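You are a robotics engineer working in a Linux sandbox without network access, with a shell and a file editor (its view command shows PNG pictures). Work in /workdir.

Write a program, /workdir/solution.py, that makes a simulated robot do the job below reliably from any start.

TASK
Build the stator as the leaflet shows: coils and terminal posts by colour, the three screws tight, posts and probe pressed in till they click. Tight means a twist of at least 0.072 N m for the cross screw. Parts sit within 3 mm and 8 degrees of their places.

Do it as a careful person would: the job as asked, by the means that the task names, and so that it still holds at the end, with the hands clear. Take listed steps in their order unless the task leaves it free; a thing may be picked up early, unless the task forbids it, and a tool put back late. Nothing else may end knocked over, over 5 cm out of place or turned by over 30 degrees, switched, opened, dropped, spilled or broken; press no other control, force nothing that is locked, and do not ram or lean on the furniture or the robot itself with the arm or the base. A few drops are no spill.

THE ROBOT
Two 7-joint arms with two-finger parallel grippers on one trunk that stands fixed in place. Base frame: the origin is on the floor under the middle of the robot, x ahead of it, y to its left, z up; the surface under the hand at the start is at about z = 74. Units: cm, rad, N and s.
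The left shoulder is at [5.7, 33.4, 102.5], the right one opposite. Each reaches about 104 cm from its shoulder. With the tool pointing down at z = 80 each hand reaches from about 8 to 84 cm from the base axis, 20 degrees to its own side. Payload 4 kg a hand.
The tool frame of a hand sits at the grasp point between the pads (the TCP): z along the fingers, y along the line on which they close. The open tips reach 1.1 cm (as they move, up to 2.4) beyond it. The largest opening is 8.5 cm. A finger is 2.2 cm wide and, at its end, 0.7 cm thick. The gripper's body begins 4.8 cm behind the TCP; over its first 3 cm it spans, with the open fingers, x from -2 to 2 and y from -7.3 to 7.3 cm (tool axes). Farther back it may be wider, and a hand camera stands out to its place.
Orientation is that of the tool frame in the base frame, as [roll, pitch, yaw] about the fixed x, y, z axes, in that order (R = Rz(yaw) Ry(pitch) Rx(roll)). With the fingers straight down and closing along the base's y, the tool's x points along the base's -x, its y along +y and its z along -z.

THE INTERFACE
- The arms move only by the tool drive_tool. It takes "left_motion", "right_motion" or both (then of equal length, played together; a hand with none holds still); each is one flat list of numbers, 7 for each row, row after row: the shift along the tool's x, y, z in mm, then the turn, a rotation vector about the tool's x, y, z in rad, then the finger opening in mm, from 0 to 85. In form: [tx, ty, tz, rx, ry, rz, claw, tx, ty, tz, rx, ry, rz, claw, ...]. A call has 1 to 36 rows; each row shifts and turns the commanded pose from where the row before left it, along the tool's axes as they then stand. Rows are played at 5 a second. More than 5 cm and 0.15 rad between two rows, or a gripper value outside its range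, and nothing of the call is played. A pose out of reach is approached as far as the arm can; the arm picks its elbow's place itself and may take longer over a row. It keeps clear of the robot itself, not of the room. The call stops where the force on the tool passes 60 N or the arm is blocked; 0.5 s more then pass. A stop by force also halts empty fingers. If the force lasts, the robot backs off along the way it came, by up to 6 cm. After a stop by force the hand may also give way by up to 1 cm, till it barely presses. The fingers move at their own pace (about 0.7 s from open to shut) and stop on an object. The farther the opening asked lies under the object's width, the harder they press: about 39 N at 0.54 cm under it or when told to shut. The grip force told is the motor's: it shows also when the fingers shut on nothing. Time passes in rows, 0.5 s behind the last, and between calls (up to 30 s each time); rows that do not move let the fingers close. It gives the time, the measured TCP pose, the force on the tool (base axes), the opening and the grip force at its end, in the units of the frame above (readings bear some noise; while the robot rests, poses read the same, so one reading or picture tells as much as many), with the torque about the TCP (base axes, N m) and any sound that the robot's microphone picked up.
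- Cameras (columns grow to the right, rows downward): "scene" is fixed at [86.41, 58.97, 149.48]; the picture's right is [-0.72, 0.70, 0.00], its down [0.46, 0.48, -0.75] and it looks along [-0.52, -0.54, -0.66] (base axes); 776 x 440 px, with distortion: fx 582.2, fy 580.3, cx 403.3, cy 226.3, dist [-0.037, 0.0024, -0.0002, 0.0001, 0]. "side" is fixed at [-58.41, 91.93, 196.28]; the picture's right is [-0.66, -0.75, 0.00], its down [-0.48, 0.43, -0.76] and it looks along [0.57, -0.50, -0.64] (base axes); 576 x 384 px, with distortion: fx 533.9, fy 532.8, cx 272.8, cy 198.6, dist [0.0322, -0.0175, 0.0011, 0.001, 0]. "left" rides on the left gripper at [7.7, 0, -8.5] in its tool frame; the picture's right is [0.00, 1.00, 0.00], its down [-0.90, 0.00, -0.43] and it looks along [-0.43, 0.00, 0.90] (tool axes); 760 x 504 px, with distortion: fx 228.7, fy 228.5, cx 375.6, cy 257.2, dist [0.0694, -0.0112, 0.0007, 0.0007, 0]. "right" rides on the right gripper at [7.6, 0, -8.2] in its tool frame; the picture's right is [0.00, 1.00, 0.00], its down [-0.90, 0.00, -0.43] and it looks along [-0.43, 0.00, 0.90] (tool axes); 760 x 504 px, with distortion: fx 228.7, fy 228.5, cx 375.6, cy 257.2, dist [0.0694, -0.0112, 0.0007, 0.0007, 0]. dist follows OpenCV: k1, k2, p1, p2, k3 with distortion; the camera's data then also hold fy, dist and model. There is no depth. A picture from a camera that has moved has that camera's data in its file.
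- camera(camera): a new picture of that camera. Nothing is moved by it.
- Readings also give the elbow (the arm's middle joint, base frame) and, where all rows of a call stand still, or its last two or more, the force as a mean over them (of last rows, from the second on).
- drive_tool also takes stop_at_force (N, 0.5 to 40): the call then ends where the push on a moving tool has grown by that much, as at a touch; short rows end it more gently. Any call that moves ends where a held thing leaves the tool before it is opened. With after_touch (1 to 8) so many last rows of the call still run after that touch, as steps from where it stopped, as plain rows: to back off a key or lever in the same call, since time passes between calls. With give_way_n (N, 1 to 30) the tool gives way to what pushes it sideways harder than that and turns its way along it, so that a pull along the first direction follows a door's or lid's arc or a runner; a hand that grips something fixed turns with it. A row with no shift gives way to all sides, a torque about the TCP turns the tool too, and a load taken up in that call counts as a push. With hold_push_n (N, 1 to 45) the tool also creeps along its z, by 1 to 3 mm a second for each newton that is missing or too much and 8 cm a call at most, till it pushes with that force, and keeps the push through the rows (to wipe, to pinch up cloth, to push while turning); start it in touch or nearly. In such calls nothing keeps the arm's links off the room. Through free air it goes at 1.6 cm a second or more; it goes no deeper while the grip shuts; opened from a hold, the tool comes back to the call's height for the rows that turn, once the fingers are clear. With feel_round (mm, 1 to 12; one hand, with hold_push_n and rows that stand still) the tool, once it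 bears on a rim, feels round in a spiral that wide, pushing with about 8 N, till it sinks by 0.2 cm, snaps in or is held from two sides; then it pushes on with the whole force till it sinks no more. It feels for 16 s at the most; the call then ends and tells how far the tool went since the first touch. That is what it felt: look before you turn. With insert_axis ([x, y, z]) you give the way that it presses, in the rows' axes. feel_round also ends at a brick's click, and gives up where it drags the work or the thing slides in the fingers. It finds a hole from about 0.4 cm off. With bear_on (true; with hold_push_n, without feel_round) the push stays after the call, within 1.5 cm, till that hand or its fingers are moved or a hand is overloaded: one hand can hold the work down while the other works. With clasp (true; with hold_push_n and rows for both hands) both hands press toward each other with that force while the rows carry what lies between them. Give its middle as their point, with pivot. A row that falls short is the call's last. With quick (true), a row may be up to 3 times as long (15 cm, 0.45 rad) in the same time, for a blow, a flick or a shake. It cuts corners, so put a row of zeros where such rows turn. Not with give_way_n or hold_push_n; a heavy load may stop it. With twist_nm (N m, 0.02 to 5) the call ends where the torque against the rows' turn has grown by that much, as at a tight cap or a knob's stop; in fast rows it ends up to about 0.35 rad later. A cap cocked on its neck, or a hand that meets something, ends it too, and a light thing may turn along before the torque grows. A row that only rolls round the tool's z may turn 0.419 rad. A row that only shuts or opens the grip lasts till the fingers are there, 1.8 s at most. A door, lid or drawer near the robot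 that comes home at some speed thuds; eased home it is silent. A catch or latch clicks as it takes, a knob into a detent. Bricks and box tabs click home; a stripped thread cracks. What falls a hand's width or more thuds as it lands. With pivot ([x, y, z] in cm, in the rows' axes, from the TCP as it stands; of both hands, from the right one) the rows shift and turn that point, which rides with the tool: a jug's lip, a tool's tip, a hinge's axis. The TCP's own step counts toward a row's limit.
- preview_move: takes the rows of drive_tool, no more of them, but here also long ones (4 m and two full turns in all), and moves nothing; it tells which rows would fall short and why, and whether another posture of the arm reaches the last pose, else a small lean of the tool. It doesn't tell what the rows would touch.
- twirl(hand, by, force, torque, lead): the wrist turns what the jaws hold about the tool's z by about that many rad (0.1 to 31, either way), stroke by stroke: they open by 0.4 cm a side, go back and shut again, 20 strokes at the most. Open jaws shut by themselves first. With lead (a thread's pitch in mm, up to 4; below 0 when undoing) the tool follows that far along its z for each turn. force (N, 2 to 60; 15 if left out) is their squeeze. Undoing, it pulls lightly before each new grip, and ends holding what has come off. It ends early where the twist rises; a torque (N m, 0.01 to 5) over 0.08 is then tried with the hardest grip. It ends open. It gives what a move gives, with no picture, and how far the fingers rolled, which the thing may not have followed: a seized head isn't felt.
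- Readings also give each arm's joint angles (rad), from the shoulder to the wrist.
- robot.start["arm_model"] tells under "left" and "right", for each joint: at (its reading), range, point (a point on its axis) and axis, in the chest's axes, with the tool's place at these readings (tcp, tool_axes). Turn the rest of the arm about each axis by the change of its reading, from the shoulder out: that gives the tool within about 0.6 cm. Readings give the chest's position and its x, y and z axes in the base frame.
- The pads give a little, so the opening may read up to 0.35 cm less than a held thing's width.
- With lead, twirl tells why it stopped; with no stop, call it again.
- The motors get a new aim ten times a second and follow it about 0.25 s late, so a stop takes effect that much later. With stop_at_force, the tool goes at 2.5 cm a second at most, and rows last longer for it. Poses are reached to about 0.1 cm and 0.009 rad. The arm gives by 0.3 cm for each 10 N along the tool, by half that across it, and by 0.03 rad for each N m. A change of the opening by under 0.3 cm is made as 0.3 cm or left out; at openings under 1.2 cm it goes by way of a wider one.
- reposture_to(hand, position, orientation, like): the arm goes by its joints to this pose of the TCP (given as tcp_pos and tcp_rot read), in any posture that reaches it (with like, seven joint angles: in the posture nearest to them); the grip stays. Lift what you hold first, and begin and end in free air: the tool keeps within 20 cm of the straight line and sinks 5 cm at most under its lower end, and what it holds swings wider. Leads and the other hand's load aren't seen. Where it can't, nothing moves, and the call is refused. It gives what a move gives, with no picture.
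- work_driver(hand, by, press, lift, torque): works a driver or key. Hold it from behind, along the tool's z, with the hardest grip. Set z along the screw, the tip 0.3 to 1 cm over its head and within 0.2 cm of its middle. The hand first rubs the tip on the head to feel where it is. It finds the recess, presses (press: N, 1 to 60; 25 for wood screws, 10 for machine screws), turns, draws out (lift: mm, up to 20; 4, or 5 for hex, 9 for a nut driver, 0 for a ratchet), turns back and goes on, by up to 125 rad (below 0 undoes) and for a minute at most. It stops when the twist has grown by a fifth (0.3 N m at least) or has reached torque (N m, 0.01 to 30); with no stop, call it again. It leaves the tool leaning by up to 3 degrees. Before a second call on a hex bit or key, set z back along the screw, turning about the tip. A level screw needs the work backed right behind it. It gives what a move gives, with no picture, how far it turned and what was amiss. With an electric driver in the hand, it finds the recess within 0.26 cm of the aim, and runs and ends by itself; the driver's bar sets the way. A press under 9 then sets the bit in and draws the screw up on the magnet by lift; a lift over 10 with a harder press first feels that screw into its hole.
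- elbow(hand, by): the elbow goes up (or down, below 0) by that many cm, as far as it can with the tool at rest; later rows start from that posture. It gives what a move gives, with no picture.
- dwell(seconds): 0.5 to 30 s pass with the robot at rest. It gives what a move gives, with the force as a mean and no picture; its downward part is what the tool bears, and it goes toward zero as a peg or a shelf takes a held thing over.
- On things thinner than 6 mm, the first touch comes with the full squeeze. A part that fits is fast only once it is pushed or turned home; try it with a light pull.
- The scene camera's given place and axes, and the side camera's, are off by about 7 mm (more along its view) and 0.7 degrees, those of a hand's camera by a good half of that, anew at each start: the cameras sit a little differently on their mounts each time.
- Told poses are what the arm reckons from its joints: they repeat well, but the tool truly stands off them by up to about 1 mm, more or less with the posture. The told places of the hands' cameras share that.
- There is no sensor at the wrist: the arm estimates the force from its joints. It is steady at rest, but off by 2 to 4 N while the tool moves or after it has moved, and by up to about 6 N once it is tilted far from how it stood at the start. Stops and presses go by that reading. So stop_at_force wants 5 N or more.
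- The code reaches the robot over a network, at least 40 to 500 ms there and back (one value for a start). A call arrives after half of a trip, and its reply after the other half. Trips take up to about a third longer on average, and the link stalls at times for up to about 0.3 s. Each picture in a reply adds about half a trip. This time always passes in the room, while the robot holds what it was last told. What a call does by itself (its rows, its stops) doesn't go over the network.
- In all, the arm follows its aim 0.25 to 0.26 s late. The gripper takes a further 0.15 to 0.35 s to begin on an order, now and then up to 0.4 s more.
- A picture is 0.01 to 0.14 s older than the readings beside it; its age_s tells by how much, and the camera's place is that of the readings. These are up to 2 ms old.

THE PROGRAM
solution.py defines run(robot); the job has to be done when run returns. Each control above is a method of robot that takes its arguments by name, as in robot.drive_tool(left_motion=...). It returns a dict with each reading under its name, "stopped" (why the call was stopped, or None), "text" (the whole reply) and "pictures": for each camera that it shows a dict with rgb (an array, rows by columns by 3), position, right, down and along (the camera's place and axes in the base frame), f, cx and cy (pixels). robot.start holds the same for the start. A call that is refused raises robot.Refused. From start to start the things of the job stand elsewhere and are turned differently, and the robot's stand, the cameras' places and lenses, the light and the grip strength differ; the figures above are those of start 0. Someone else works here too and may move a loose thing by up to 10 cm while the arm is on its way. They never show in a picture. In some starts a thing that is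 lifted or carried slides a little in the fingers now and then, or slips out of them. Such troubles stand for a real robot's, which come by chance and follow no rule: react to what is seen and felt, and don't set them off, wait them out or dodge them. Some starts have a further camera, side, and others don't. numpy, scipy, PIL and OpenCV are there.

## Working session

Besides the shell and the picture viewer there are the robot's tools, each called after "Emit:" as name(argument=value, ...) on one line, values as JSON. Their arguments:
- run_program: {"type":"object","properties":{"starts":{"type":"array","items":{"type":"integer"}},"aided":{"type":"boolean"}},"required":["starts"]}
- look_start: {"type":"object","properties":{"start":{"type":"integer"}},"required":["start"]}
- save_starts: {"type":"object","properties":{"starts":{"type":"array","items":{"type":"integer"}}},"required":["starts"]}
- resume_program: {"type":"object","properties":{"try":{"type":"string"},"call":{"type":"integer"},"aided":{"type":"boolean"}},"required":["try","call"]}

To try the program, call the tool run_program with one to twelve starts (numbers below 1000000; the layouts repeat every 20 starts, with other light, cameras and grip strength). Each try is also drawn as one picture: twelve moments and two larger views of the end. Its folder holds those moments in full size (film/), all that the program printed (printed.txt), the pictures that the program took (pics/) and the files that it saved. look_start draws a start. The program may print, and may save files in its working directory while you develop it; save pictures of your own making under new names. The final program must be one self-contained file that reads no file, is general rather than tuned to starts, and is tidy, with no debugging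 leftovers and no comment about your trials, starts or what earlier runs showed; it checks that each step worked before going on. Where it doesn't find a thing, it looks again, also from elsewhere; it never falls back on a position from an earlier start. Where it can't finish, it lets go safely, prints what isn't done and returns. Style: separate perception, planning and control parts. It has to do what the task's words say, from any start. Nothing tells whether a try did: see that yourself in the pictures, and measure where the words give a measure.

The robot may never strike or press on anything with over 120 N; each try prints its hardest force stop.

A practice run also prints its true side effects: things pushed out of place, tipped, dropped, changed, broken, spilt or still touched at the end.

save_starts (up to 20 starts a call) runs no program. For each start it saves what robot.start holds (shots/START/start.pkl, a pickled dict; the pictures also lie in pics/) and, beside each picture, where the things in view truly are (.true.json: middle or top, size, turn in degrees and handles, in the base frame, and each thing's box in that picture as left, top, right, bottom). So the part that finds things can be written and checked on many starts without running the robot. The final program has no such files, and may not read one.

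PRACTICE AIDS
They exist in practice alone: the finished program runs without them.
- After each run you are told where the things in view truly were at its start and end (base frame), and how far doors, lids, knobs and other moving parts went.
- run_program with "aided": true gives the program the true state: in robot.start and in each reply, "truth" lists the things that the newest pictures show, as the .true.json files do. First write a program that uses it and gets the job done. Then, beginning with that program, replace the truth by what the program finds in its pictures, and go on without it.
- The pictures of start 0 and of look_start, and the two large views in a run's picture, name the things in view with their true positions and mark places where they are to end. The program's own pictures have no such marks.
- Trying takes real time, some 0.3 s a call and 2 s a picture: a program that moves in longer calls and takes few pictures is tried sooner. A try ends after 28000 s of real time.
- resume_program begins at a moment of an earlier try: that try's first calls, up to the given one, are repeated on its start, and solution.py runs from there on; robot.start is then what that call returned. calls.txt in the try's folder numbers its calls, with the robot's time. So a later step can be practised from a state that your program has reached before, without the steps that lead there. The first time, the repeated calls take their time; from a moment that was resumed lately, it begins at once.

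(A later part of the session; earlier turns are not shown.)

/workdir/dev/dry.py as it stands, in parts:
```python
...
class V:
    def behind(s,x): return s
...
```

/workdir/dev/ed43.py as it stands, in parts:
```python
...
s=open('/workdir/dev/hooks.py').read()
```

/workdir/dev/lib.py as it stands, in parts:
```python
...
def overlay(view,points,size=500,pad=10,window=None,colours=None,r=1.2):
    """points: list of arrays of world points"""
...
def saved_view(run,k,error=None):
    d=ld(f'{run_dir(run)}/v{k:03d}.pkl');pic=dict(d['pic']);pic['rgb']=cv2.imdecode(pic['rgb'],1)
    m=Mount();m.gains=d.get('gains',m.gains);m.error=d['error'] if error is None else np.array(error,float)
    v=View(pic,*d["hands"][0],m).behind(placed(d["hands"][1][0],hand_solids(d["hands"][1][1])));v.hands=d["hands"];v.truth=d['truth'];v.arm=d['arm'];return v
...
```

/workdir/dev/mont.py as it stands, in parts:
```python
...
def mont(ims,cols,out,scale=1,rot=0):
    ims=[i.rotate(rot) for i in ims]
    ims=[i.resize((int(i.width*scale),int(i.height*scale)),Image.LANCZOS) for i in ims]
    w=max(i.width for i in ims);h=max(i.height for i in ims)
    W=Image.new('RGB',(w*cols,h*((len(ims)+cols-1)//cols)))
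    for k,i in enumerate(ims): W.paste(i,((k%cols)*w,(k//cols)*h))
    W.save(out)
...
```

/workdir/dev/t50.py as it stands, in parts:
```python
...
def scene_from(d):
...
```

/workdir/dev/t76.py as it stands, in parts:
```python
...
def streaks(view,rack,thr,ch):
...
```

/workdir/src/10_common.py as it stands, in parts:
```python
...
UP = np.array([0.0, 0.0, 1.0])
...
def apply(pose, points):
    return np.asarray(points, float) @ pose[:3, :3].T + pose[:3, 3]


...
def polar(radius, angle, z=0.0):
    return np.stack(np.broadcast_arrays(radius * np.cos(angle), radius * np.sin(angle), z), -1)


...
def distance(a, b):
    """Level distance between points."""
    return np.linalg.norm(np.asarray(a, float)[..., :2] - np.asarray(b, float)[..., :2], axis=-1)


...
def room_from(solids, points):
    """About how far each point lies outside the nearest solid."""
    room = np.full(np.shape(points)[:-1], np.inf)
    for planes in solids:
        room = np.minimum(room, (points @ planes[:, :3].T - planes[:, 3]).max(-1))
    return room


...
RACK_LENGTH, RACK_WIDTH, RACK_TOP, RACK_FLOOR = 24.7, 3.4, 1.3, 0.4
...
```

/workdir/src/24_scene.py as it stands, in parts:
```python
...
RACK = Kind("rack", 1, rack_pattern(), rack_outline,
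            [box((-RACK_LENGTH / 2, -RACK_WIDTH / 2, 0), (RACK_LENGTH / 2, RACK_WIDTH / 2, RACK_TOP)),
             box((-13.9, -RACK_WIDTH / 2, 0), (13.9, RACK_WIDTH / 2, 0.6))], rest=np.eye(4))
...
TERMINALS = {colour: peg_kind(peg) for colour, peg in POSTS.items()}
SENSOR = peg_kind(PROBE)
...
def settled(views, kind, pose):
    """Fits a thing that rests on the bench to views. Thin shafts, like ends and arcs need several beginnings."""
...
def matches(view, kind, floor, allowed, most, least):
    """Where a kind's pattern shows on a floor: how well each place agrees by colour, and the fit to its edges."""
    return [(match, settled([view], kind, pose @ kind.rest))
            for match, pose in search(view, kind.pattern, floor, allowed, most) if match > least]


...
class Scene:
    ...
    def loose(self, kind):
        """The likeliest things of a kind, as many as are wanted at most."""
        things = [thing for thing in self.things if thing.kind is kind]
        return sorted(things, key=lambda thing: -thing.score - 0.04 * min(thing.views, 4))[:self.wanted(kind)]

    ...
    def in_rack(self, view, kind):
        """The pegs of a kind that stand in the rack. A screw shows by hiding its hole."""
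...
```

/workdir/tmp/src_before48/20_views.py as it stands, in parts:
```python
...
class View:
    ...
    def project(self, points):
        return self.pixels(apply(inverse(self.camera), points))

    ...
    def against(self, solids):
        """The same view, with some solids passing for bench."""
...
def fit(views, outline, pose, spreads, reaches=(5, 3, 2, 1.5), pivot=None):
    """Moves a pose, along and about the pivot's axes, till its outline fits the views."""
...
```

```bash
cd /workdir/dev; cat > t77.py <<'E'
from t76 import *
rows=ld('/workdir/tmp/rackviews.pkl'); scs={}; ims=[]
def sc_of(d):
    if d not in scs: scs[d]=scene_from(d)
    return scs[d]
ly=[r for r in rows if r['t']['name']=='cross screw' and r['t']['tilt']>45 and 14<r['range']<27]
for r in [ly[i] for i in np.linspace(0,len(ly)-1,24).astype(int)]:
    v=saved_view(r['d'],r['k']); p=np.array(r['t']['centre']); uv=v.project(p); q=2.2*229/r['range']
    rack=settled([v],RACK,sc_of(r['d']).loose(RACK)[0].pose).pose
    b=min(streaks(v,rack,.09,1),key=lambda b:distance(b[0],p))
    ims.append(overlay(v,[b[0]+polar(np.linspace(-1,1,7),b[1])],170,window=(*(uv-q),*(uv+q)),r=1.8))
mont(ims,8,'/workdir/tmp/m.png')
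res={True:[],False:[]}
for r in rows:
    t=r['t']
    if t['name']=='cross screw' or r['range']<14: continue
    kind=SENSOR if 'probe' in t['name'] else TERMINALS[t['name'].split()[0]]
    v=saved_view(r['d'],r['k']); sc=sc_of(r['d']); rack=sc.loose(RACK)[0]; c=np.array(t['centre'])
    w=v.against(rack.solids); w.screens=v.screens
    f=matches(w,kind,rack.pose[2,3]+RACK_TOP,lambda s:room_from(rack.solids,s-1.5*UP)<1.5,1,0.28)
    st=[s for s in sc.in_rack(v,kind)]
    ss=[fit([v.behind(rack.solids)],kind.outline,s.pose,[.15,.15,.05,.05,.05,0]).share for s in st]
    m,ff=f[0] if f else (0,None)
    res[t['tilt']>45].append(f"{t['name'][:3]} r{r['range']:.0f} m{m:.2f} s{ff.share if ff else 0:.2f} d{distance(apply(ff.pose,kind.middle),c) if ff else 9:.1f} st{max(ss,default=0):.2f}")
for k in res: print(k,' | '.join(res[k]))
E
OMP_NUM_THREADS=1 python t77.py
```

```text
True blu r28 m0.99 s0.91 d0.1 st0.00 | blu r21 m0.97 s0.85 d0.0 st0.00 | blu r29 m0.92 s0.81 d0.0 st0.00 | blu r19 m1.00 s0.89 d0.0 st0.00 | blu r28 m0.96 s0.85 d0.0 st0.00 | blu r21 m0.99 s0.92 d0.0 st0.00 | blu r28 m0.95 s0.87 d0.0 st0.00 | blu r19 m0.99 s0.84 d0.0 st0.00 | red r30 m0.87 s0.69 d0.3 st0.00 | red r29 m0.93 s0.83 d0.2 st0.00 | tem r27 m0.79 s0.74 d0.2 st0.41 | tem r23 m0.77 s0.80 d0.1 st0.22 | red r29 m0.97 s0.77 d0.2 st0.00 | tem r28 m0.77 s0.81 d0.1 st0.38 | tem r22 m0.77 s0.76 d0.0 st0.27 | red r28 m0.95 s0.72 d0.1 st0.00 | tem r28 m0.82 s0.82 d0.1 st0.00 | red r21 m0.96 s0.79 d0.1 st0.00 | tem r21 m0.79 s0.72 d0.2 st0.00 | red r27 m0.93 s0.83 d0.1 st0.00 | tem r28 m0.78 s0.69 d0.2 st0.00 | red r19 m0.97 s0.61 d0.1 st0.00 | tem r20 m0.81 s0.72 d0.1 st0.00 | red r29 m0.93 s0.75 d0.1 st0.00 | tem r28 m0.82 s0.76 d0.1 st0.00 | red r21 m0.97 s0.77 d0.1 st0.00 | tem r21 m0.77 s0.56 d0.1 st0.13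 | red r28 m0.96 s0.81 d0.1 st0.00 | tem r27 m0.78 s0.81 d0.1 st0.46 | red r21 m0.97 s0.83 d0.1 st0.00 | tem r19 m0.80 s0.74 d0.1 st0.22 | tem r27 m0.84 s0.79 d0.0 st0.57 | tem r22 m0.85 s0.78 d0.0 st0.00 | tem r30 m0.85 s0.83 d0.1 st0.00 | tem r28 m0.85 s0.83 d0.0 st0.32 | tem r21 m0.85 s0.71 d0.0 st0.17 | tem r27 m0.85 s0.83 d0.1 st0.51 | tem r19 m0.85 s0.81 d0.1 st0.16 | red r27 m0.98 s0.88 d0.0 st0.00 | red r21 m0.99 s0.81 d0.0 st0.00 | red r30 m0.92 s0.83 d0.0 st0.00 | red r19 m0.99 s0.77 d0.0 st0.00 | red r24 m0.89 s0.93 d0.1 st0.00 | red r27 m0.98 s0.80 d0.1 st0.00 | red r23 m0.84 s0.87 d0.1 st0.00 | red r28 m0.92 s0.83 d0.1 st0.00 | red r21 m0.97 s0.85 d0.1 st0.00 | red r27 m0.96 s0.81 d0.1 st0.00 | red r19 m0.97 s0.77 d0.1 st0.00 | red r27 m0.98 s0.88 d0.1 st0.00 | red r23 m0.93 s0.72 d0.0 st0.00 | red r27 m0.99 s0.84 d0.0 st0.00 | red r21 m0.95 s0.72 d0.0 st0.00 | red r26 m0.89 s0.77 d0.1 st0.27 | red r27 m0.99 s0.77 d0.1 st0.00 | red r21 m0.95 s0.73 d0.0 st0.00 | red r27 m0.98 s0.77 d0.1 st0.00 | red r19 m0.98 s0.81 d0.1 st0.00 | blu r28 m0.97 s0.86 d0.1 st0.00 | blu r21 m0.97 s0.76 d0.1 st0.00 | blu r28 m0.89 s0.79 d0.1 st0.00 | blu r19 m0.99 s0.76 d0.1 st0.00 | blu r27 m0.97 s0.86 d0.1 st0.00 | blu r21 m0.96 s0.84 d0.1 st0.00 | blu r28 m0.90 s0.75 d0.1 st0.00 | blu r19 m0.97 s0.85 d0.1 st0.00
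False red r30 m0.78 s0.29 d0.3 st0.00 | red r29 m0.86 s0.37 d0.2 st0.65 | yel r31 m0.92 s0.39 d0.2 st0.63 | red r22 m0.83 s0.30 d0.2 st0.71 | yel r24 m0.89 s0.36 d0.2 st0.55 | red r28 m0.72 s0.31 d0.3 st0.00 | yel r29 m0.86 s0.36 d0.4 st0.60 | red r19 m0.74 s0.20 d0.2 st0.00 | red r28 m0.76 s0.18 d0.9 st0.00 | red r29 m0.79 s0.40 d0.2 st0.00 | yel r30 m0.88 s0.47 d0.2 st0.66 | red r21 m0.92 s0.49 d0.3 st0.69 | red r22 m0.87 s0.52 d0.2 st0.73 | red r18 m0.76 s0.16 d0.8 st0.70 | red r28 m0.83 s0.29 d0.3 st0.67 | red r22 m0.82 s0.16 d0.7 st0.61 | red r27 m0.70 s0.17 d0.8 st0.00 | red r21 m0.72 s0.14 d0.9 st0.69 | red r29 m0.81 s0.41 d0.1 st0.74 | red r18 m0.70 s0.13 d0.9 st0.69 | blu r20 m0.86 s0.37 d0.2 st0.91 | blu r28 m0.75 s0.22 d1.0 st0.98 | blu r21 m0.74 s0.16 d1.0 st0.98 | blu r30 m0.82 s0.32 d0.6 st0.81 | blu r19 m0.74 s0.17 d1.0 st0.96 | blu r28 m0.74 s0.24 d1.0 st0.00 | blu r23 m0.83 s0.22 d0.7 st0.82 | blu r28 m0.76 s0.21 d1.0 st0.98 | blu r21 m0.83 s0.34 d0.3 st0.81
```

View /workdir/tmp/m.png

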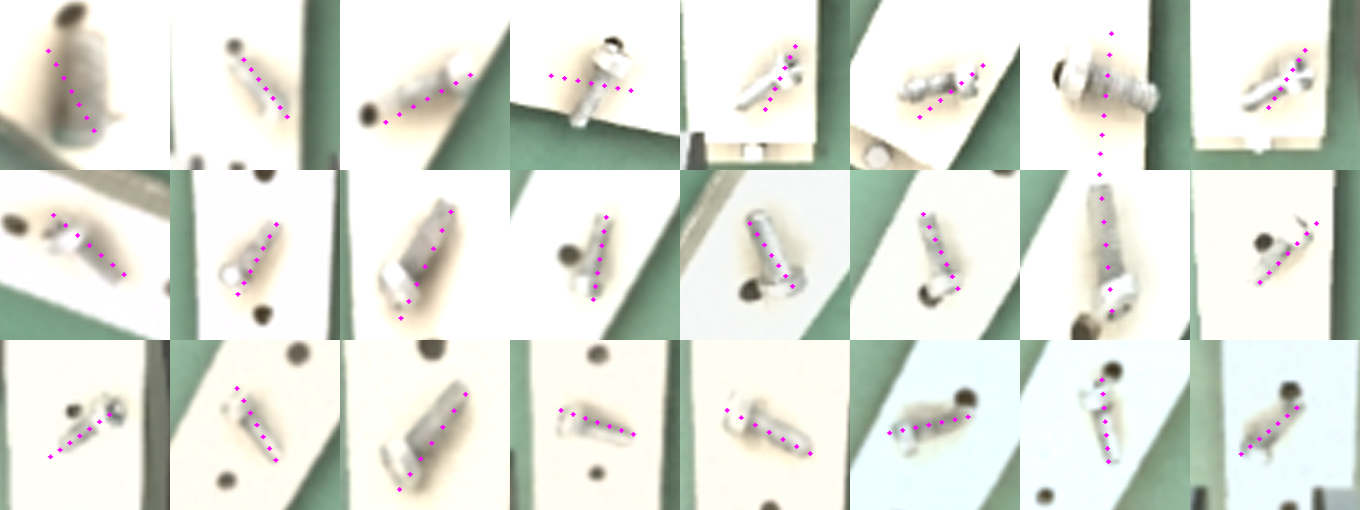

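```bash
cd /workdir && ls && wc -l src/*.py && cat src/10_common.py src/20_views.py
```

```text
dev
log.txt
pics
runs
shots
solution.py
src
start0
tmp
   262 src/10_common.py
   364 src/20_views.py
   302 src/22_shapes.py
   504 src/24_scene.py
   266 src/30_planning.py
   271 src/32_tasks.py
   247 src/40_control.py
   153 src/42_lookout.py
   259 src/44_handler.py
   355 src/50_job.py
  2983 total
"""Builds the stator of the leaflet: six coils, the ring, three screws, three posts and the probe.

Units are cm, rad, N and s. Poses are 4 x 4 matrices, in the base frame unless said otherwise.
The file has five parts: geometry, perception, planning, control and the job.
"""
import contextlib
import copy
import itertools
import re
import warnings
from collections import Counter
from dataclasses import dataclass, replace
from functools import partial

import cv2
import numpy as np
from scipy.sparse.csgraph import dijkstra
from scipy.spatial.transform import Rotation

# ======================================================================================
# Geometry: poses, and the shapes of the hand and the parts
# ======================================================================================

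UP = np.array([0.0, 0.0, 1.0])
DOWN = np.diag([-1.0, 1.0, -1.0])
rad = np.radians


def frame(axes=np.eye(3), origin=(0, 0, 0)):
    pose = np.eye(4)
    pose[:3, :3] = axes
    pose[:3, 3] = origin
    return pose


def shift(x=0.0, y=0.0, z=0.0):
    return frame(origin=(x, y, z))


def turn(x=0.0, y=0.0, z=0.0):
    return frame(cv2.Rodrigues(np.array([x, y, z], float))[0])


def step(six):
    """The pose of a shift and a rotation vector."""
    return shift(*six[:3]) @ turn(*six[3:])


def upright(x, y, z, yaw=0.0):
    return shift(x, y, z) @ turn(z=yaw)


def raised(pose, height):
    return shift(z=height) @ pose


def about(pivot, motion):
    """A motion carried out around a point."""
    return shift(*pivot) @ motion @ shift(*-np.asarray(pivot))


def leaned(pose, pivot, toward, angle):
    """The pose tipped about a pivot, so that what is above the pivot comes nearer to a point."""
    return about(pivot, turn(*(angle * unit(np.cross(UP, toward - pivot))))) @ pose


def along(axis, origin, hint=UP):
    """A frame with its z along the axis and its x as near to the hint as can be."""
    z = unit(axis)
    if abs(z @ unit(hint)) > 0.999:
        hint = np.roll(hint, 1)
    y = unit(np.cross(z, hint))
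    return frame(np.c_[np.cross(y, z), y, z], origin)


def inverse(pose):
    return frame(pose[:3, :3].T, -pose[:3, :3].T @ pose[:3, 3])


def apply(pose, points):
    return np.asarray(points, float) @ pose[:3, :3].T + pose[:3, 3]


def unit(vectors):
    vectors = np.asarray(vectors, float)
    return vectors / np.maximum(np.linalg.norm(vectors, axis=-1, keepdims=True), 1e-9)


def polar(radius, angle, z=0.0):
    return np.stack(np.broadcast_arrays(radius * np.cos(angle), radius * np.sin(angle), z), -1)


def wrap(angle):
    return (angle + np.pi) % (2 * np.pi) - np.pi


def yaw_of(pose):
    return np.arctan2(pose[1, 0], pose[0, 0])


def distance(a, b):
    """Level distance between points."""
    return np.linalg.norm(np.asarray(a, float)[..., :2] - np.asarray(b, float)[..., :2], axis=-1)


def angle_between(a, b):
    return np.arccos(np.clip(unit(a) @ unit(b), -1, 1))


def rotation_between(a, b):
    """The rotation vector from pose a to pose b, in the axes of a."""
    return Rotation.from_matrix(a[:3, :3].T @ b[:3, :3]).as_rotvec()


def apart(a, b):
    """Distance and angle between two poses."""
    return np.linalg.norm(a[:3, 3] - b[:3, 3]), np.linalg.norm(rotation_between(a, b))


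def between(a, b, count):
    """Evenly spaced poses after a, up to b."""
    rotation = rotation_between(a, b)
    return [shift(*(t * (b[:3, 3] - a[:3, 3]))) @ a @ turn(*(t * rotation))
            for t in np.arange(1, count + 1) / count]


def solid(outline, low, high):
    """The planes (normal, offset) of an upright prism over a convex anticlockwise outline."""
    outline = np.asarray(outline, float)[:, :2]
    sides = np.roll(outline, -1, 0) - outline
    normals = unit(np.c_[sides[:, 1], -sides[:, 0], np.zeros(len(sides))])
    return np.c_[np.r_[normals, [-UP, UP]], np.r_[(normals[:, :2] * outline).sum(1), -low, high]]


def box(low, high):
    return solid([high[:2], (low[0], high[1]), low[:2], (high[0], low[1])], low[2], high[2])


def drum(centre, radius, low, high):
    return solid(centre + polar(1.02 * radius, np.arange(12) * np.pi / 6), low, high)


def placed(pose, solids):
    turned = [planes[:, :3] @ pose[:3, :3].T for planes in solids]
    return [np.c_[normals, planes[:, 3] + normals @ pose[:3, 3]] for normals, planes in zip(turned, solids)]


def place_balls(poses, balls):
    poses = np.reshape(poses, (-1, 4, 4))
    centres = balls[:, :3] @ poses[:, :3, :3].transpose(0, 2, 1) + poses[:, None, :3, 3]
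    return np.concatenate([centres, np.broadcast_to(balls[:, 3:], centres.shape[:2] + (1,))], 2)


def room_from(solids, points):
    """About how far each point lies outside the nearest solid."""
    room = np.full(np.shape(points)[:-1], np.inf)
    for planes in solids:
        room = np.minimum(room, (points @ planes[:, :3].T - planes[:, 3]).max(-1))
    return room


def crosses(solids, eye, points, slack=0.0):
    """Which lines from the eye to the points pass through a solid."""
    ways = np.asarray(points, float) - eye
    crossed = np.zeros(ways.shape[:-1], bool)
    for planes in solids:
        rates = ways @ planes[:, :3].T
        times = (planes[:, 3] + slack - planes[:, :3] @ eye) / np.where(np.abs(rates) < 1e-9, 1e-9, rates)
        entering = rates <= -1e-9
        crossed |= np.where(entering, times, 0).max(-1) < np.where(entering, 1, times).min(-1).clip(max=1)
    return crossed


PAD_HALF_WIDTH, PAD_THICKNESS, PAD_LENGTH, WIDEST = 1.1, 0.72, 3.75, 8.5


def fingertip(gap):
    """How far the tips reach beyond the TCP at an opening."""
    return 2.42 + 0.869 * (np.sqrt(5.715 ** 2 - (gap / 2 - 0.364) ** 2) - 5.703)


# The housing's frame lies on the bench under the stator's axis, with the probe's pillar on x.
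# Seated coils share that axis; the seated ring shares the frame, lifted onto the pillars.
PLATE_HALF, PLATE_TOP, RIM_TOP, PILLAR_TOP = 7.3, 1.2, 3.86, 6.5
POCKETS = {"red": rad([0, 180]), "yellow": rad([60, 240]), "blue": rad([120, 300])}
EARS, EAR_CIRCLE = rad([35, 145, 270]), 6.1
SOCKETS = {"blue": rad(90), "red": rad(210), "yellow": rad(330)}
SOCKET_CIRCLE, SOCKET_TOP = 4.4, 1.87
PROBE_HOLE = np.array([6.3, 0.0, 5.45])
RING_INNER, RING_OUTER, RING_TOP = 3.51, 5.21, 0.8
COIL_INNER, COIL_OUTER, COIL_TOP, PIN_CIRCLE, PIN_TOP = 2.04, 4.63, 5.17, 4.3, 6.2
COIL_MIDDLE = np.array([3.3, 0.0, 3.0])
# A coil's yoke and shoe: inner and outer radius, half angle, and the heights between which the caps lie.
YOKE = (3.89, COIL_OUTER, rad(26.6), (0, 0.55, 4.32, COIL_TOP))
SHOE = (COIL_INNER, 2.35, rad(24.5), (0, 0.6, 4.3, 4.95))
COIL_WIDTH, COIL_GRIP, COIL_SEAT = 2.77, 3.4, 1.3
RACK_LENGTH, RACK_WIDTH, RACK_TOP, RACK_FLOOR = 24.7, 3.4, 1.3, 0.4
RACK_HOLES = np.array([(3.6 * k, 0, RACK_TOP) for k in range(-3, 4)])
LEAFLET_WIDTH, LEAFLET_FOOT, LEAFLET_TOP = 42.0, np.array([-9.4, 0, 0]), np.array([5.4, 0, 26.5])
BENCH, BENCH_COLOUR = 74.0, (0.81, 1.0, 0.86)


@dataclass(frozen=True)
class Peg:
    """A turned part. Its frame has the origin at the tip and z towards the head.

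    A section is (from, to, radius, material). Waist is where a hand grips it crosswise, and neck is
    how far the fingertips reach down when a hand takes it by the head. It lies with its middle
    at a height above the bench, and tilted by lean.
    """
    name: str
    sections: tuple
    waist: float
    neck: float
    height: float = 0.7
    lean: float = 0.0

    @property
    def length(self):
        return self.sections[-1][1]

    @property
    def radius(self):
        return max(section[2] for section in self.sections)

    @property
    def middle(self):
        return np.array([0.0, 0.0, self.length / 2])

    def width(self, first, last):
        """The greatest diameter between two heights."""
        return 2 * max(radius for low, high, radius, _ in self.sections if low < last and high > first)


SCREW = Peg("screw", ((0, 1.6, 0.21, "steel"), (1.6, 2.0, 0.43, "steel")), -0.05, 1.4, 0.335, rad(9))
PROBE = Peg("probe", ((0, 2.4, 0.28, "steel"), (2.4, 3.0, 0.7, "steel"), (3.0, 5.4, 0.62, "green")), 1.05, 4.4)
POSTS = {colour: Peg(colour + " post", ((0, 0.9, 0.25, "brass"), (0.9, 2.5, 0.7, colour),
                                        (2.5, 2.75, 0.45, "brass"), (2.75, 3.4, 0.25, "brass")), -0.33, 1.35)
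         for colour in SOCKETS}
DRIVER = Peg("screwdriver", ((0, 1.5, 0.27, "dark"), (1.5, 10.2, 0.27, "steel"), (10.2, 12.7, 1.33, "yellow"),
                             (12.7, 14.5, 1.36, "dark"), (14.5, 18.85, 1.62, "dark"), (18.85, 20.4, 1.68, "yellow")),
             12.3, 13.8, 1.17, rad(3.3))


class Setback(Exception):
    """A step didn't work; it may be tried again."""


class Refusal(Setback):
    """The robot wouldn't make a move."""


class Missing(Setback):
    """A thing isn't anywhere to be seen."""


class Lost(Setback):
    """A thing has got away, from where it was last."""

    def __init__(self, thing):
        super().__init__(f"the {thing.kind.name} has got away")
        self.thing = thing


# ======================================================================================
# Perception: pictures, coarse search by colour, fine fit to edges
# ======================================================================================

CONTRASTS = {"red": (1, -0.7, -0.3), "yellow": (0.6, 0.4, -1), "brass": (0.6, 0.4, -1),
             "blue": (-0.7, -0.3, 1), "green": (-0.7, 1, -0.3), "copper": (1, -0.2, -0.6),
             "pale": (0.35, 0.35, 0.35), "dark": (-0.35, -0.35, -0.35), "grey": (0.6, -1.3, 0.6),
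             "steel": (0, 0, 0)}


def ramp(values, zero, one):
    return np.clip((values - zero) / (one - zero), 0, 1)


def hand_solids(gap):
    """The parts of a hand that hide things from a camera, in the tool frame."""
    tip, half = fingertip(gap), gap / 2
    finger = [((-1.1, half + 0.03, tip - PAD_LENGTH), (1.1, half + 0.67, tip - 0.35)),
              ((-0.7, half + 0.03, tip - 1), (0.7, half + 0.67, tip - 0.03)),
              ((-1.5, half + 0.1, tip - 6), (1.5, half + 2.3, tip - 3.3)),
              ((-2.0, half + 0.1, -9), (2.0, 7.4, tip - 4.9))]
    mirrored = [((a[0], -b[1], a[2]), (b[0], -a[1], b[2])) for a, b in finger]
    return [box(*corners) for corners in finger + mirrored + [((-3.8, -4.3, -16), (2.6, 4.3, -4.7))]]


class Mount:
    """Where a hand's camera sits on the tool as told, by how much that is off, and its white balance."""

    def __init__(self):
        self.readings, self.error, self.gains = [], np.zeros(6), np.ones(3, np.float32)

    def tool_for(self, camera, tool):
        """The tool's pose by way of the camera's, which is told more finely."""
        self.readings.append(inverse(tool) @ camera)
        mean = np.mean(self.readings, 0)
        return camera @ inverse(frame(Rotation.from_matrix(mean[:3, :3]).as_matrix(), mean[:3, 3]))


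class View:
    """A picture from a hand's camera, with the means to relate it to the room."""

    def __init__(self, picture, tool, gap, mount):
        axes = np.c_[picture["right"], picture["down"], picture["along"]]
        self.told = frame(Rotation.from_matrix(axes).as_matrix(), picture["position"])
        self.tool, self.gap, self.mount = mount.tool_for(self.told, tool), gap, mount
        self.screens = placed(self.tool, hand_solids(gap))
        self.rgb = np.asarray(picture["rgb"])
        self.size = np.array(self.rgb.shape[1::-1])
        self.focal = np.array([picture["f"], picture.get("fy", picture["f"])])
        self.centre = np.array([picture["cx"], picture["cy"]])
        self.distortion = np.array(picture.get("dist", np.zeros(5)), float)
        self.maps, self.mask = {}, None

    @property
    def image(self):
        if "image" not in self.maps:
            self.maps["image"] = brightened(self.rgb * self.mount.gains)
        return self.maps["image"]

    @property
    def camera(self):
        return self.told @ step(self.mount.error)

    @property
    def eye(self):
        return self.camera[:3, 3]

    def pixels(self, local):
        """Where points given in the camera's frame show; far off if they don't."""
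        depth = np.maximum(local[..., 2], 1e-3)
        x, y = local[..., 0] / depth, local[..., 1] / depth
        k1, k2, p1, p2, k3 = self.distortion
        squared = np.minimum(x * x + y * y, 4.0)
        scale = 1 + squared * (k1 + squared * (k2 + squared * k3))
        bent = np.stack([x * scale + 2 * p1 * x * y + p2 * (squared + 2 * x * x),
                         y * scale + 2 * p2 * x * y + p1 * (squared + 2 * y * y)], -1)
        return bent * self.focal + self.centre

    def project(self, points):
        return self.pixels(apply(inverse(self.camera), points))

    def rays(self, pixels):
        pixels = np.asarray(pixels, float)
        local = np.ones(pixels.shape[:-1] + (3,))
        local[..., :2] = (pixels - self.centre) / self.focal
        for _ in range(6):
            local[..., :2] += 0.85 * (pixels - self.pixels(local)) / self.focal
        return local @ self.camera[:3, :3].T

    def on_plane(self, pixels, height):
        rays = self.rays(pixels)
        return self.eye + rays * ((height - self.eye[2]) / np.minimum(rays[..., 2], -1e-3))[..., None]

    def behind(self, solids):
        """The same view, with more things in the way."""
        view = copy.copy(self)
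        view.screens, view.mask = self.screens + list(solids), None
        return view

    def sees(self, points, slack=0.0):
        """Which points lie in the picture with nothing in front of them."""
        pixels = self.project(points)
        return ((pixels > 3) & (pixels < self.size - 4)).all(-1) & ~crosses(self.screens, self.eye, points, slack)

    @property
    def clear(self):
        """Which pixels look past all that is in the way."""
        if self.mask is None:
            self.mask = 1 - self.covered(self.screens, 4, 0.08)
        return self.mask

    def covered(self, solids, stride, slack):
        """Which pixels show some solids."""
        pixels = np.stack(np.meshgrid(*(np.arange((stride - 1) / 2, n, stride) for n in self.size)), -1)
        hit = crosses(solids, self.eye, self.eye + 90 * self.rays(pixels), slack)
        return cv2.resize(hit.astype(np.uint8), tuple(self.size), interpolation=cv2.INTER_NEAREST)

    def against(self, solids):
        """The same view, with some solids passing for bench."""
        view, covered = self.behind(solids), self.covered(solids, 2, 0.1) > 0
        bench, steel = self.material("bench"), self.material("steel")
        view.mask = self.clear
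        view.maps = {**self.maps, "bench": np.where(covered, 255, bench),
                     "steel": np.where(covered, np.minimum(steel, 110), steel)}
        return view

    def material(self, name):
        """How much each pixel looks like a material, from 0 to 255."""
        if name not in self.maps:
            self.maps.update({key: (255 * values).astype(np.uint8)
                              for key, values in material_maps(self.image).items()})
        return self.maps[name]

    def shows(self, name, pixels):
        """How much some pixels look like a material, from 0 to 1; "not ..." is the opposite."""
        if name.startswith("not "):
            return 1 - self.shows(name[4:], pixels)
        return self.sample(self.material(name), pixels) / 255

    def sample(self, image, pixels, method=cv2.INTER_LINEAR):
        flat = np.clip(pixels, -10, 5000).astype(np.float32).reshape(-1, 2)
        padded = np.resize(flat, (-(-len(flat) // 256), 256, 2))
        values = cv2.remap(image, padded, None, method, borderMode=cv2.BORDER_REPLICATE)
        return values.reshape((-1,) + image.shape[2:])[:len(flat)].reshape(pixels.shape[:-1] + image.shape[2:])


def greenness(image):
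    return 1 - (image[..., 0] + image[..., 2]) / (2 * image[..., 1] + 1)


def brightened(rgb):
    """The picture, smoothed, and made brighter if the bench looks dim."""
    image = cv2.GaussianBlur(rgb.astype(np.float32), (0, 0), 0.5)
    pixels = image[::6, ::6].reshape(-1, 3)
    bench = pixels[(np.abs(greenness(pixels) - 0.2) < 0.1) & (pixels.argmax(1) == 1), 1]
    return image * float(np.clip(175 / np.median(bench), 1, 1.5)) if len(bench) > 500 else image


def material_maps(image):
    hue, saturation, value = cv2.split(cv2.cvtColor(image, cv2.COLOR_RGB2HSV))
    green = greenness(image)

    def hued(middle, half):
        return ramp(np.abs((hue - middle + 180) % 360 - 180), half + 8, half) * ramp(value, 35, 65)

    vivid = ramp(saturation, 0.25, 0.42)
    bench = (ramp(np.abs(hue - 135), 60, 45) * ramp(green, 0.06, 0.12) * ramp(green, 0.42, 0.34)
             * ramp(value, 50, 80))
    grey = ramp(saturation, 0.3, 0.18) * ramp(green, 0.12, 0.06)
    glaring = hued(62, 16) * ramp(saturation, 0.15, 0.25) * ramp(value, 215, 240)
    return {"red": hued(358, 10) * vivid, "yellow": np.maximum(hued(52, 9) * vivid, glaring),
            "blue": hued(214, 14) * vivid,
            "green": hued(130, 16) * ramp(green, 0.32, 0.42), "copper": hued(22, 11) * vivid,
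            "brass": np.maximum(hued(48, 18) * ramp(saturation, 0.1, 0.25), 0.4 * grey), "bench": bench, "grey": grey,
            "pale": ramp(value, 160, 205) * grey, "dark": ramp(value, 150, 115) * (1 - bench),
            "steel": ramp(saturation, 0.3, 0.2) * ramp(green, 0.15, 0.08)}


@dataclass
class Pattern:
    """Groups of points on a part with the material that shows there; a search starts at the anchors."""
    anchor: str
    anchors: np.ndarray
    marks: list
    yaws: int = 36

    @property
    def size(self):
        return max(np.abs(points[:, :2]).max() for _, points in self.marks)


def agreement(views, pattern, places, floor):
    """How well a pattern fits at each place (x, y, yaw) on a floor, from 0 to 1."""
    cos, sin = np.cos(places[:, 2:]), np.sin(places[:, 2:])
    logs = []
    for material, points in pattern.marks:
        x, y, z = np.transpose(points)
        spots = np.stack(np.broadcast_arrays(
            places[:, :1] + cos * x - sin * y, places[:, 1:2] + sin * x + cos * y, floor + z), -1)
        seen = matched = 0
        for view in views:
            pixels = view.project(spots)
            clear = 1.0 * view.sample(view.clear, pixels) * ((pixels > 0) & (pixels < view.size)).all(-1)
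            seen, matched = seen + clear, matched + clear * view.shows(material, pixels)
        values = (matched + 0.3 * np.maximum(1 - seen, 0)) / np.maximum(seen, 1)
        logs.append(np.log(0.04 + 0.96 * values.mean(1)))
    return np.exp(np.mean(logs, 0))


def climb(views, pattern, place, floor, stride=0.4):
    """The best place near a given one, with its agreement."""
    moves = np.array(list(itertools.product((0, -1, 1), repeat=3)), float)
    moves[:, 2] /= pattern.size
    while True:
        places = place + stride * moves
        scores = agreement(views, pattern, places, floor)
        best = np.argmax(scores)
        if scores[best] > scores[0] + 1e-3:
            place = places[best]
        elif stride > 0.06:
            stride /= 2
        else:
            return scores[0], place


def search(view, pattern, floor, allowed, most=1):
    """The best places of a pattern in a view, as (agreement, pose), best first."""
    rows, columns = np.nonzero(view.material(pattern.anchor) * view.clear > 127)
    spots = view.on_plane(np.c_[columns, rows], floor + pattern.anchors[0, 2])
    spots = spots[allowed(spots)]
    if not len(spots):
        return []
    for cell in (0.35, 0.5, 0.7, 1.0, 1.4, 2.0, 2.8):
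        _, groups, counts = np.unique(np.floor(spots[:, :2] / cell), axis=0, return_inverse=True,
                                      return_counts=True)
        if len(counts) * len(pattern.anchors) <= 350:
            break
    spots = np.c_[[np.bincount(groups.ravel(), spots[:, k]) / counts for k in (0, 1)]].T
    yaws = np.arange(pattern.yaws) * 2 * np.pi / pattern.yaws
    places = np.concatenate([np.c_[spots - apply(turn(z=yaw), anchor)[:2], np.full(len(spots), yaw)]
                             for yaw in yaws for anchor in pattern.anchors])
    scores = agreement([view], pattern, places, floor)
    climbed = []
    for _ in range(4 + 3 * most):
        best = np.argmax(scores)
        if scores[best] < 0.15:
            break
        climbed.append(climb([view], pattern, places[best], floor))
        scores[(distance(places, places[best]) < pattern.size / 3)
               & (np.abs(wrap(places[:, 2] - places[best, 2])) < 0.6)] = 0
    found = []
    for score, (x, y, yaw) in sorted(climbed, key=lambda pair: -pair[0]):
        if all(distance((x, y), pose[:3, 3]) > 0.7 * pattern.size for _, pose in found):
            found.append((score, upright(x, y, floor, yaw)))
    return found[:most]


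@dataclass
class Edges:
    """Points on edges. Seen along its tangent, each has its material on the left."""
    points: np.ndarray
    tangents: np.ndarray
    contrasts: np.ndarray

    def __getitem__(self, chosen):
        return Edges(self.points[chosen], self.tangents[chosen], self.contrasts[chosen])

    def moved(self, pose):
        return Edges(apply(pose, self.points), self.tangents @ pose[:3, :3].T, self.contrasts)


def joined(edges):
    return Edges(*(np.concatenate([getattr(part, name) for part in edges])
                   for name in ("points", "tangents", "contrasts")))


def arc(material, centre, radius, count, first=0.0, last=2 * np.pi):
    angles = first + (np.arange(count) + 0.5) / count * (last - first)
    return Edges(centre + polar(radius, angles), polar(np.sign(last - first), angles + np.pi / 2),
                 np.tile(CONTRASTS[material], (count, 1)))


def line(material, first, last, count):
    first, last = np.asarray(first, float), np.asarray(last, float)
    return Edges(first + (np.arange(count)[:, None] + 0.5) / count * (last - first),
                 np.tile(unit(last - first), (count, 1)), np.tile(CONTRASTS[material], (count, 1)))


def find_edges(view, pixels, normals, contrasts, reach):
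    """How far along each normal the likeliest edge lies, in pixels, and how sure that is."""
    offsets = np.arange(-reach - 1, reach + 1.01, 0.5)
    profiles = view.sample(view.image, pixels[:, None] + offsets[:, None] * normals[:, None], cv2.INTER_CUBIC)
    drops = profiles[:, :-2] - profiles[:, 2:]
    response = np.where(contrasts.any(1)[:, None], (drops * contrasts[:, None]).sum(2),
                        0.6 * np.linalg.norm(drops, axis=2))
    middle, offsets = response[:, 1:-1], offsets[2:-2]
    peaks = np.maximum(middle, 0) * (middle >= response[:, :-2]) * (middle >= response[:, 2:])
    best = np.argmax(peaks * np.exp(-0.5 * (offsets / reach) ** 2), 1)
    rows = np.arange(len(best))
    before, at, after = (response[rows, best + k] for k in range(3))
    fraction = np.clip(0.5 * (before - after) / np.minimum(before - 2 * at + after, -1e-6), -1, 1)
    return offsets[best] + 0.5 * fraction, ramp(peaks[rows, best], 3, 16)


def refine(sightings, spreads, reaches, first=0.0):
    """Finds the numbers that lay outlines onto the edges in pictures.

    A sighting is (view, outline, placing, hidden): placing maps the numbers to the outline's pose in the
    camera's frame, and hidden says whether hands can hide it. Spreads tell how far from zero the numbers
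    may be, and first where to begin. Gives the numbers, the share of edge points that then fit, and
    how sure each number is.
    """
    spreads = np.asarray(spreads, float)
    free = np.flatnonzero(spreads)
    numbers, share, sureness = np.zeros(len(spreads)) + first, 0.0, spreads.copy()
    for reach in reaches:
        slopes, offsets, weights = [], [], []
        for view, outline, placing, hidden in sightings:
            pose = placing(numbers)
            edges = outline(inverse(pose)[:3, 3])
            if hidden:
                edges = edges[view.sees(apply(view.camera @ pose, edges.points), 0.04)]
            if not len(edges.points):
                continue
            pixels = view.pixels(apply(pose, edges.points))
            tangents = unit(view.pixels(apply(pose, edges.points + 0.01 * edges.tangents)) - pixels)
            normals = tangents[:, ::-1] * [-1, 1]
            nudged = [view.pixels(apply(placing(numbers + 1e-4 * np.eye(len(numbers))[k]), edges.points))
                      for k in free]
            slopes.append(((np.array(nudged) - pixels) * normals).sum(2).T / 1e-4)
            offset, weight = find_edges(view, pixels, normals, edges.contrasts, reach)
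            offsets.append(offset)
            weights.append(weight)
        if sum(map(len, offsets)) < 6:
            return numbers, 0.0, spreads
        slopes, offsets, weights = map(np.concatenate, (slopes, offsets, weights))
        prior, change = np.diag((0.7 / spreads[free]) ** 2), np.zeros(len(free))
        for scale in np.geomspace(reach, 0.15 + 0.15 * reach, 8):
            robust = weights / (1 + ((offsets - slopes @ change) / scale) ** 2)
            system = slopes.T @ (slopes * robust[:, None]) + prior
            change = np.linalg.solve(system, slopes.T @ (robust * offsets) - prior @ numbers[free])
        numbers[free] += change
        share = np.mean(weights * (np.abs(offsets - slopes @ change) < 0.9))
        sureness[free] = 0.7 * np.sqrt(np.diag(np.linalg.inv(system)))
    return numbers, share, sureness


@dataclass
class Fit:
    pose: np.ndarray
    share: float
    sureness: np.ndarray


def fit(views, outline, pose, spreads, reaches=(5, 3, 2, 1.5), pivot=None):
    """Moves a pose, along and about the pivot's axes, till its outline fits the views."""
    pivot = shift(*pose[:3, 3]) if pivot is None else pivot
    rest = inverse(pivot) @ pose
    sightings = [(view, outline, lambda six, lead=inverse(view.camera) @ pivot: lead @ step(six) @ rest, True)
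                 for view in views]
    six, share, sureness = refine(sightings, spreads, reaches)
    return Fit(pivot @ step(six) @ rest, share, sureness)
```

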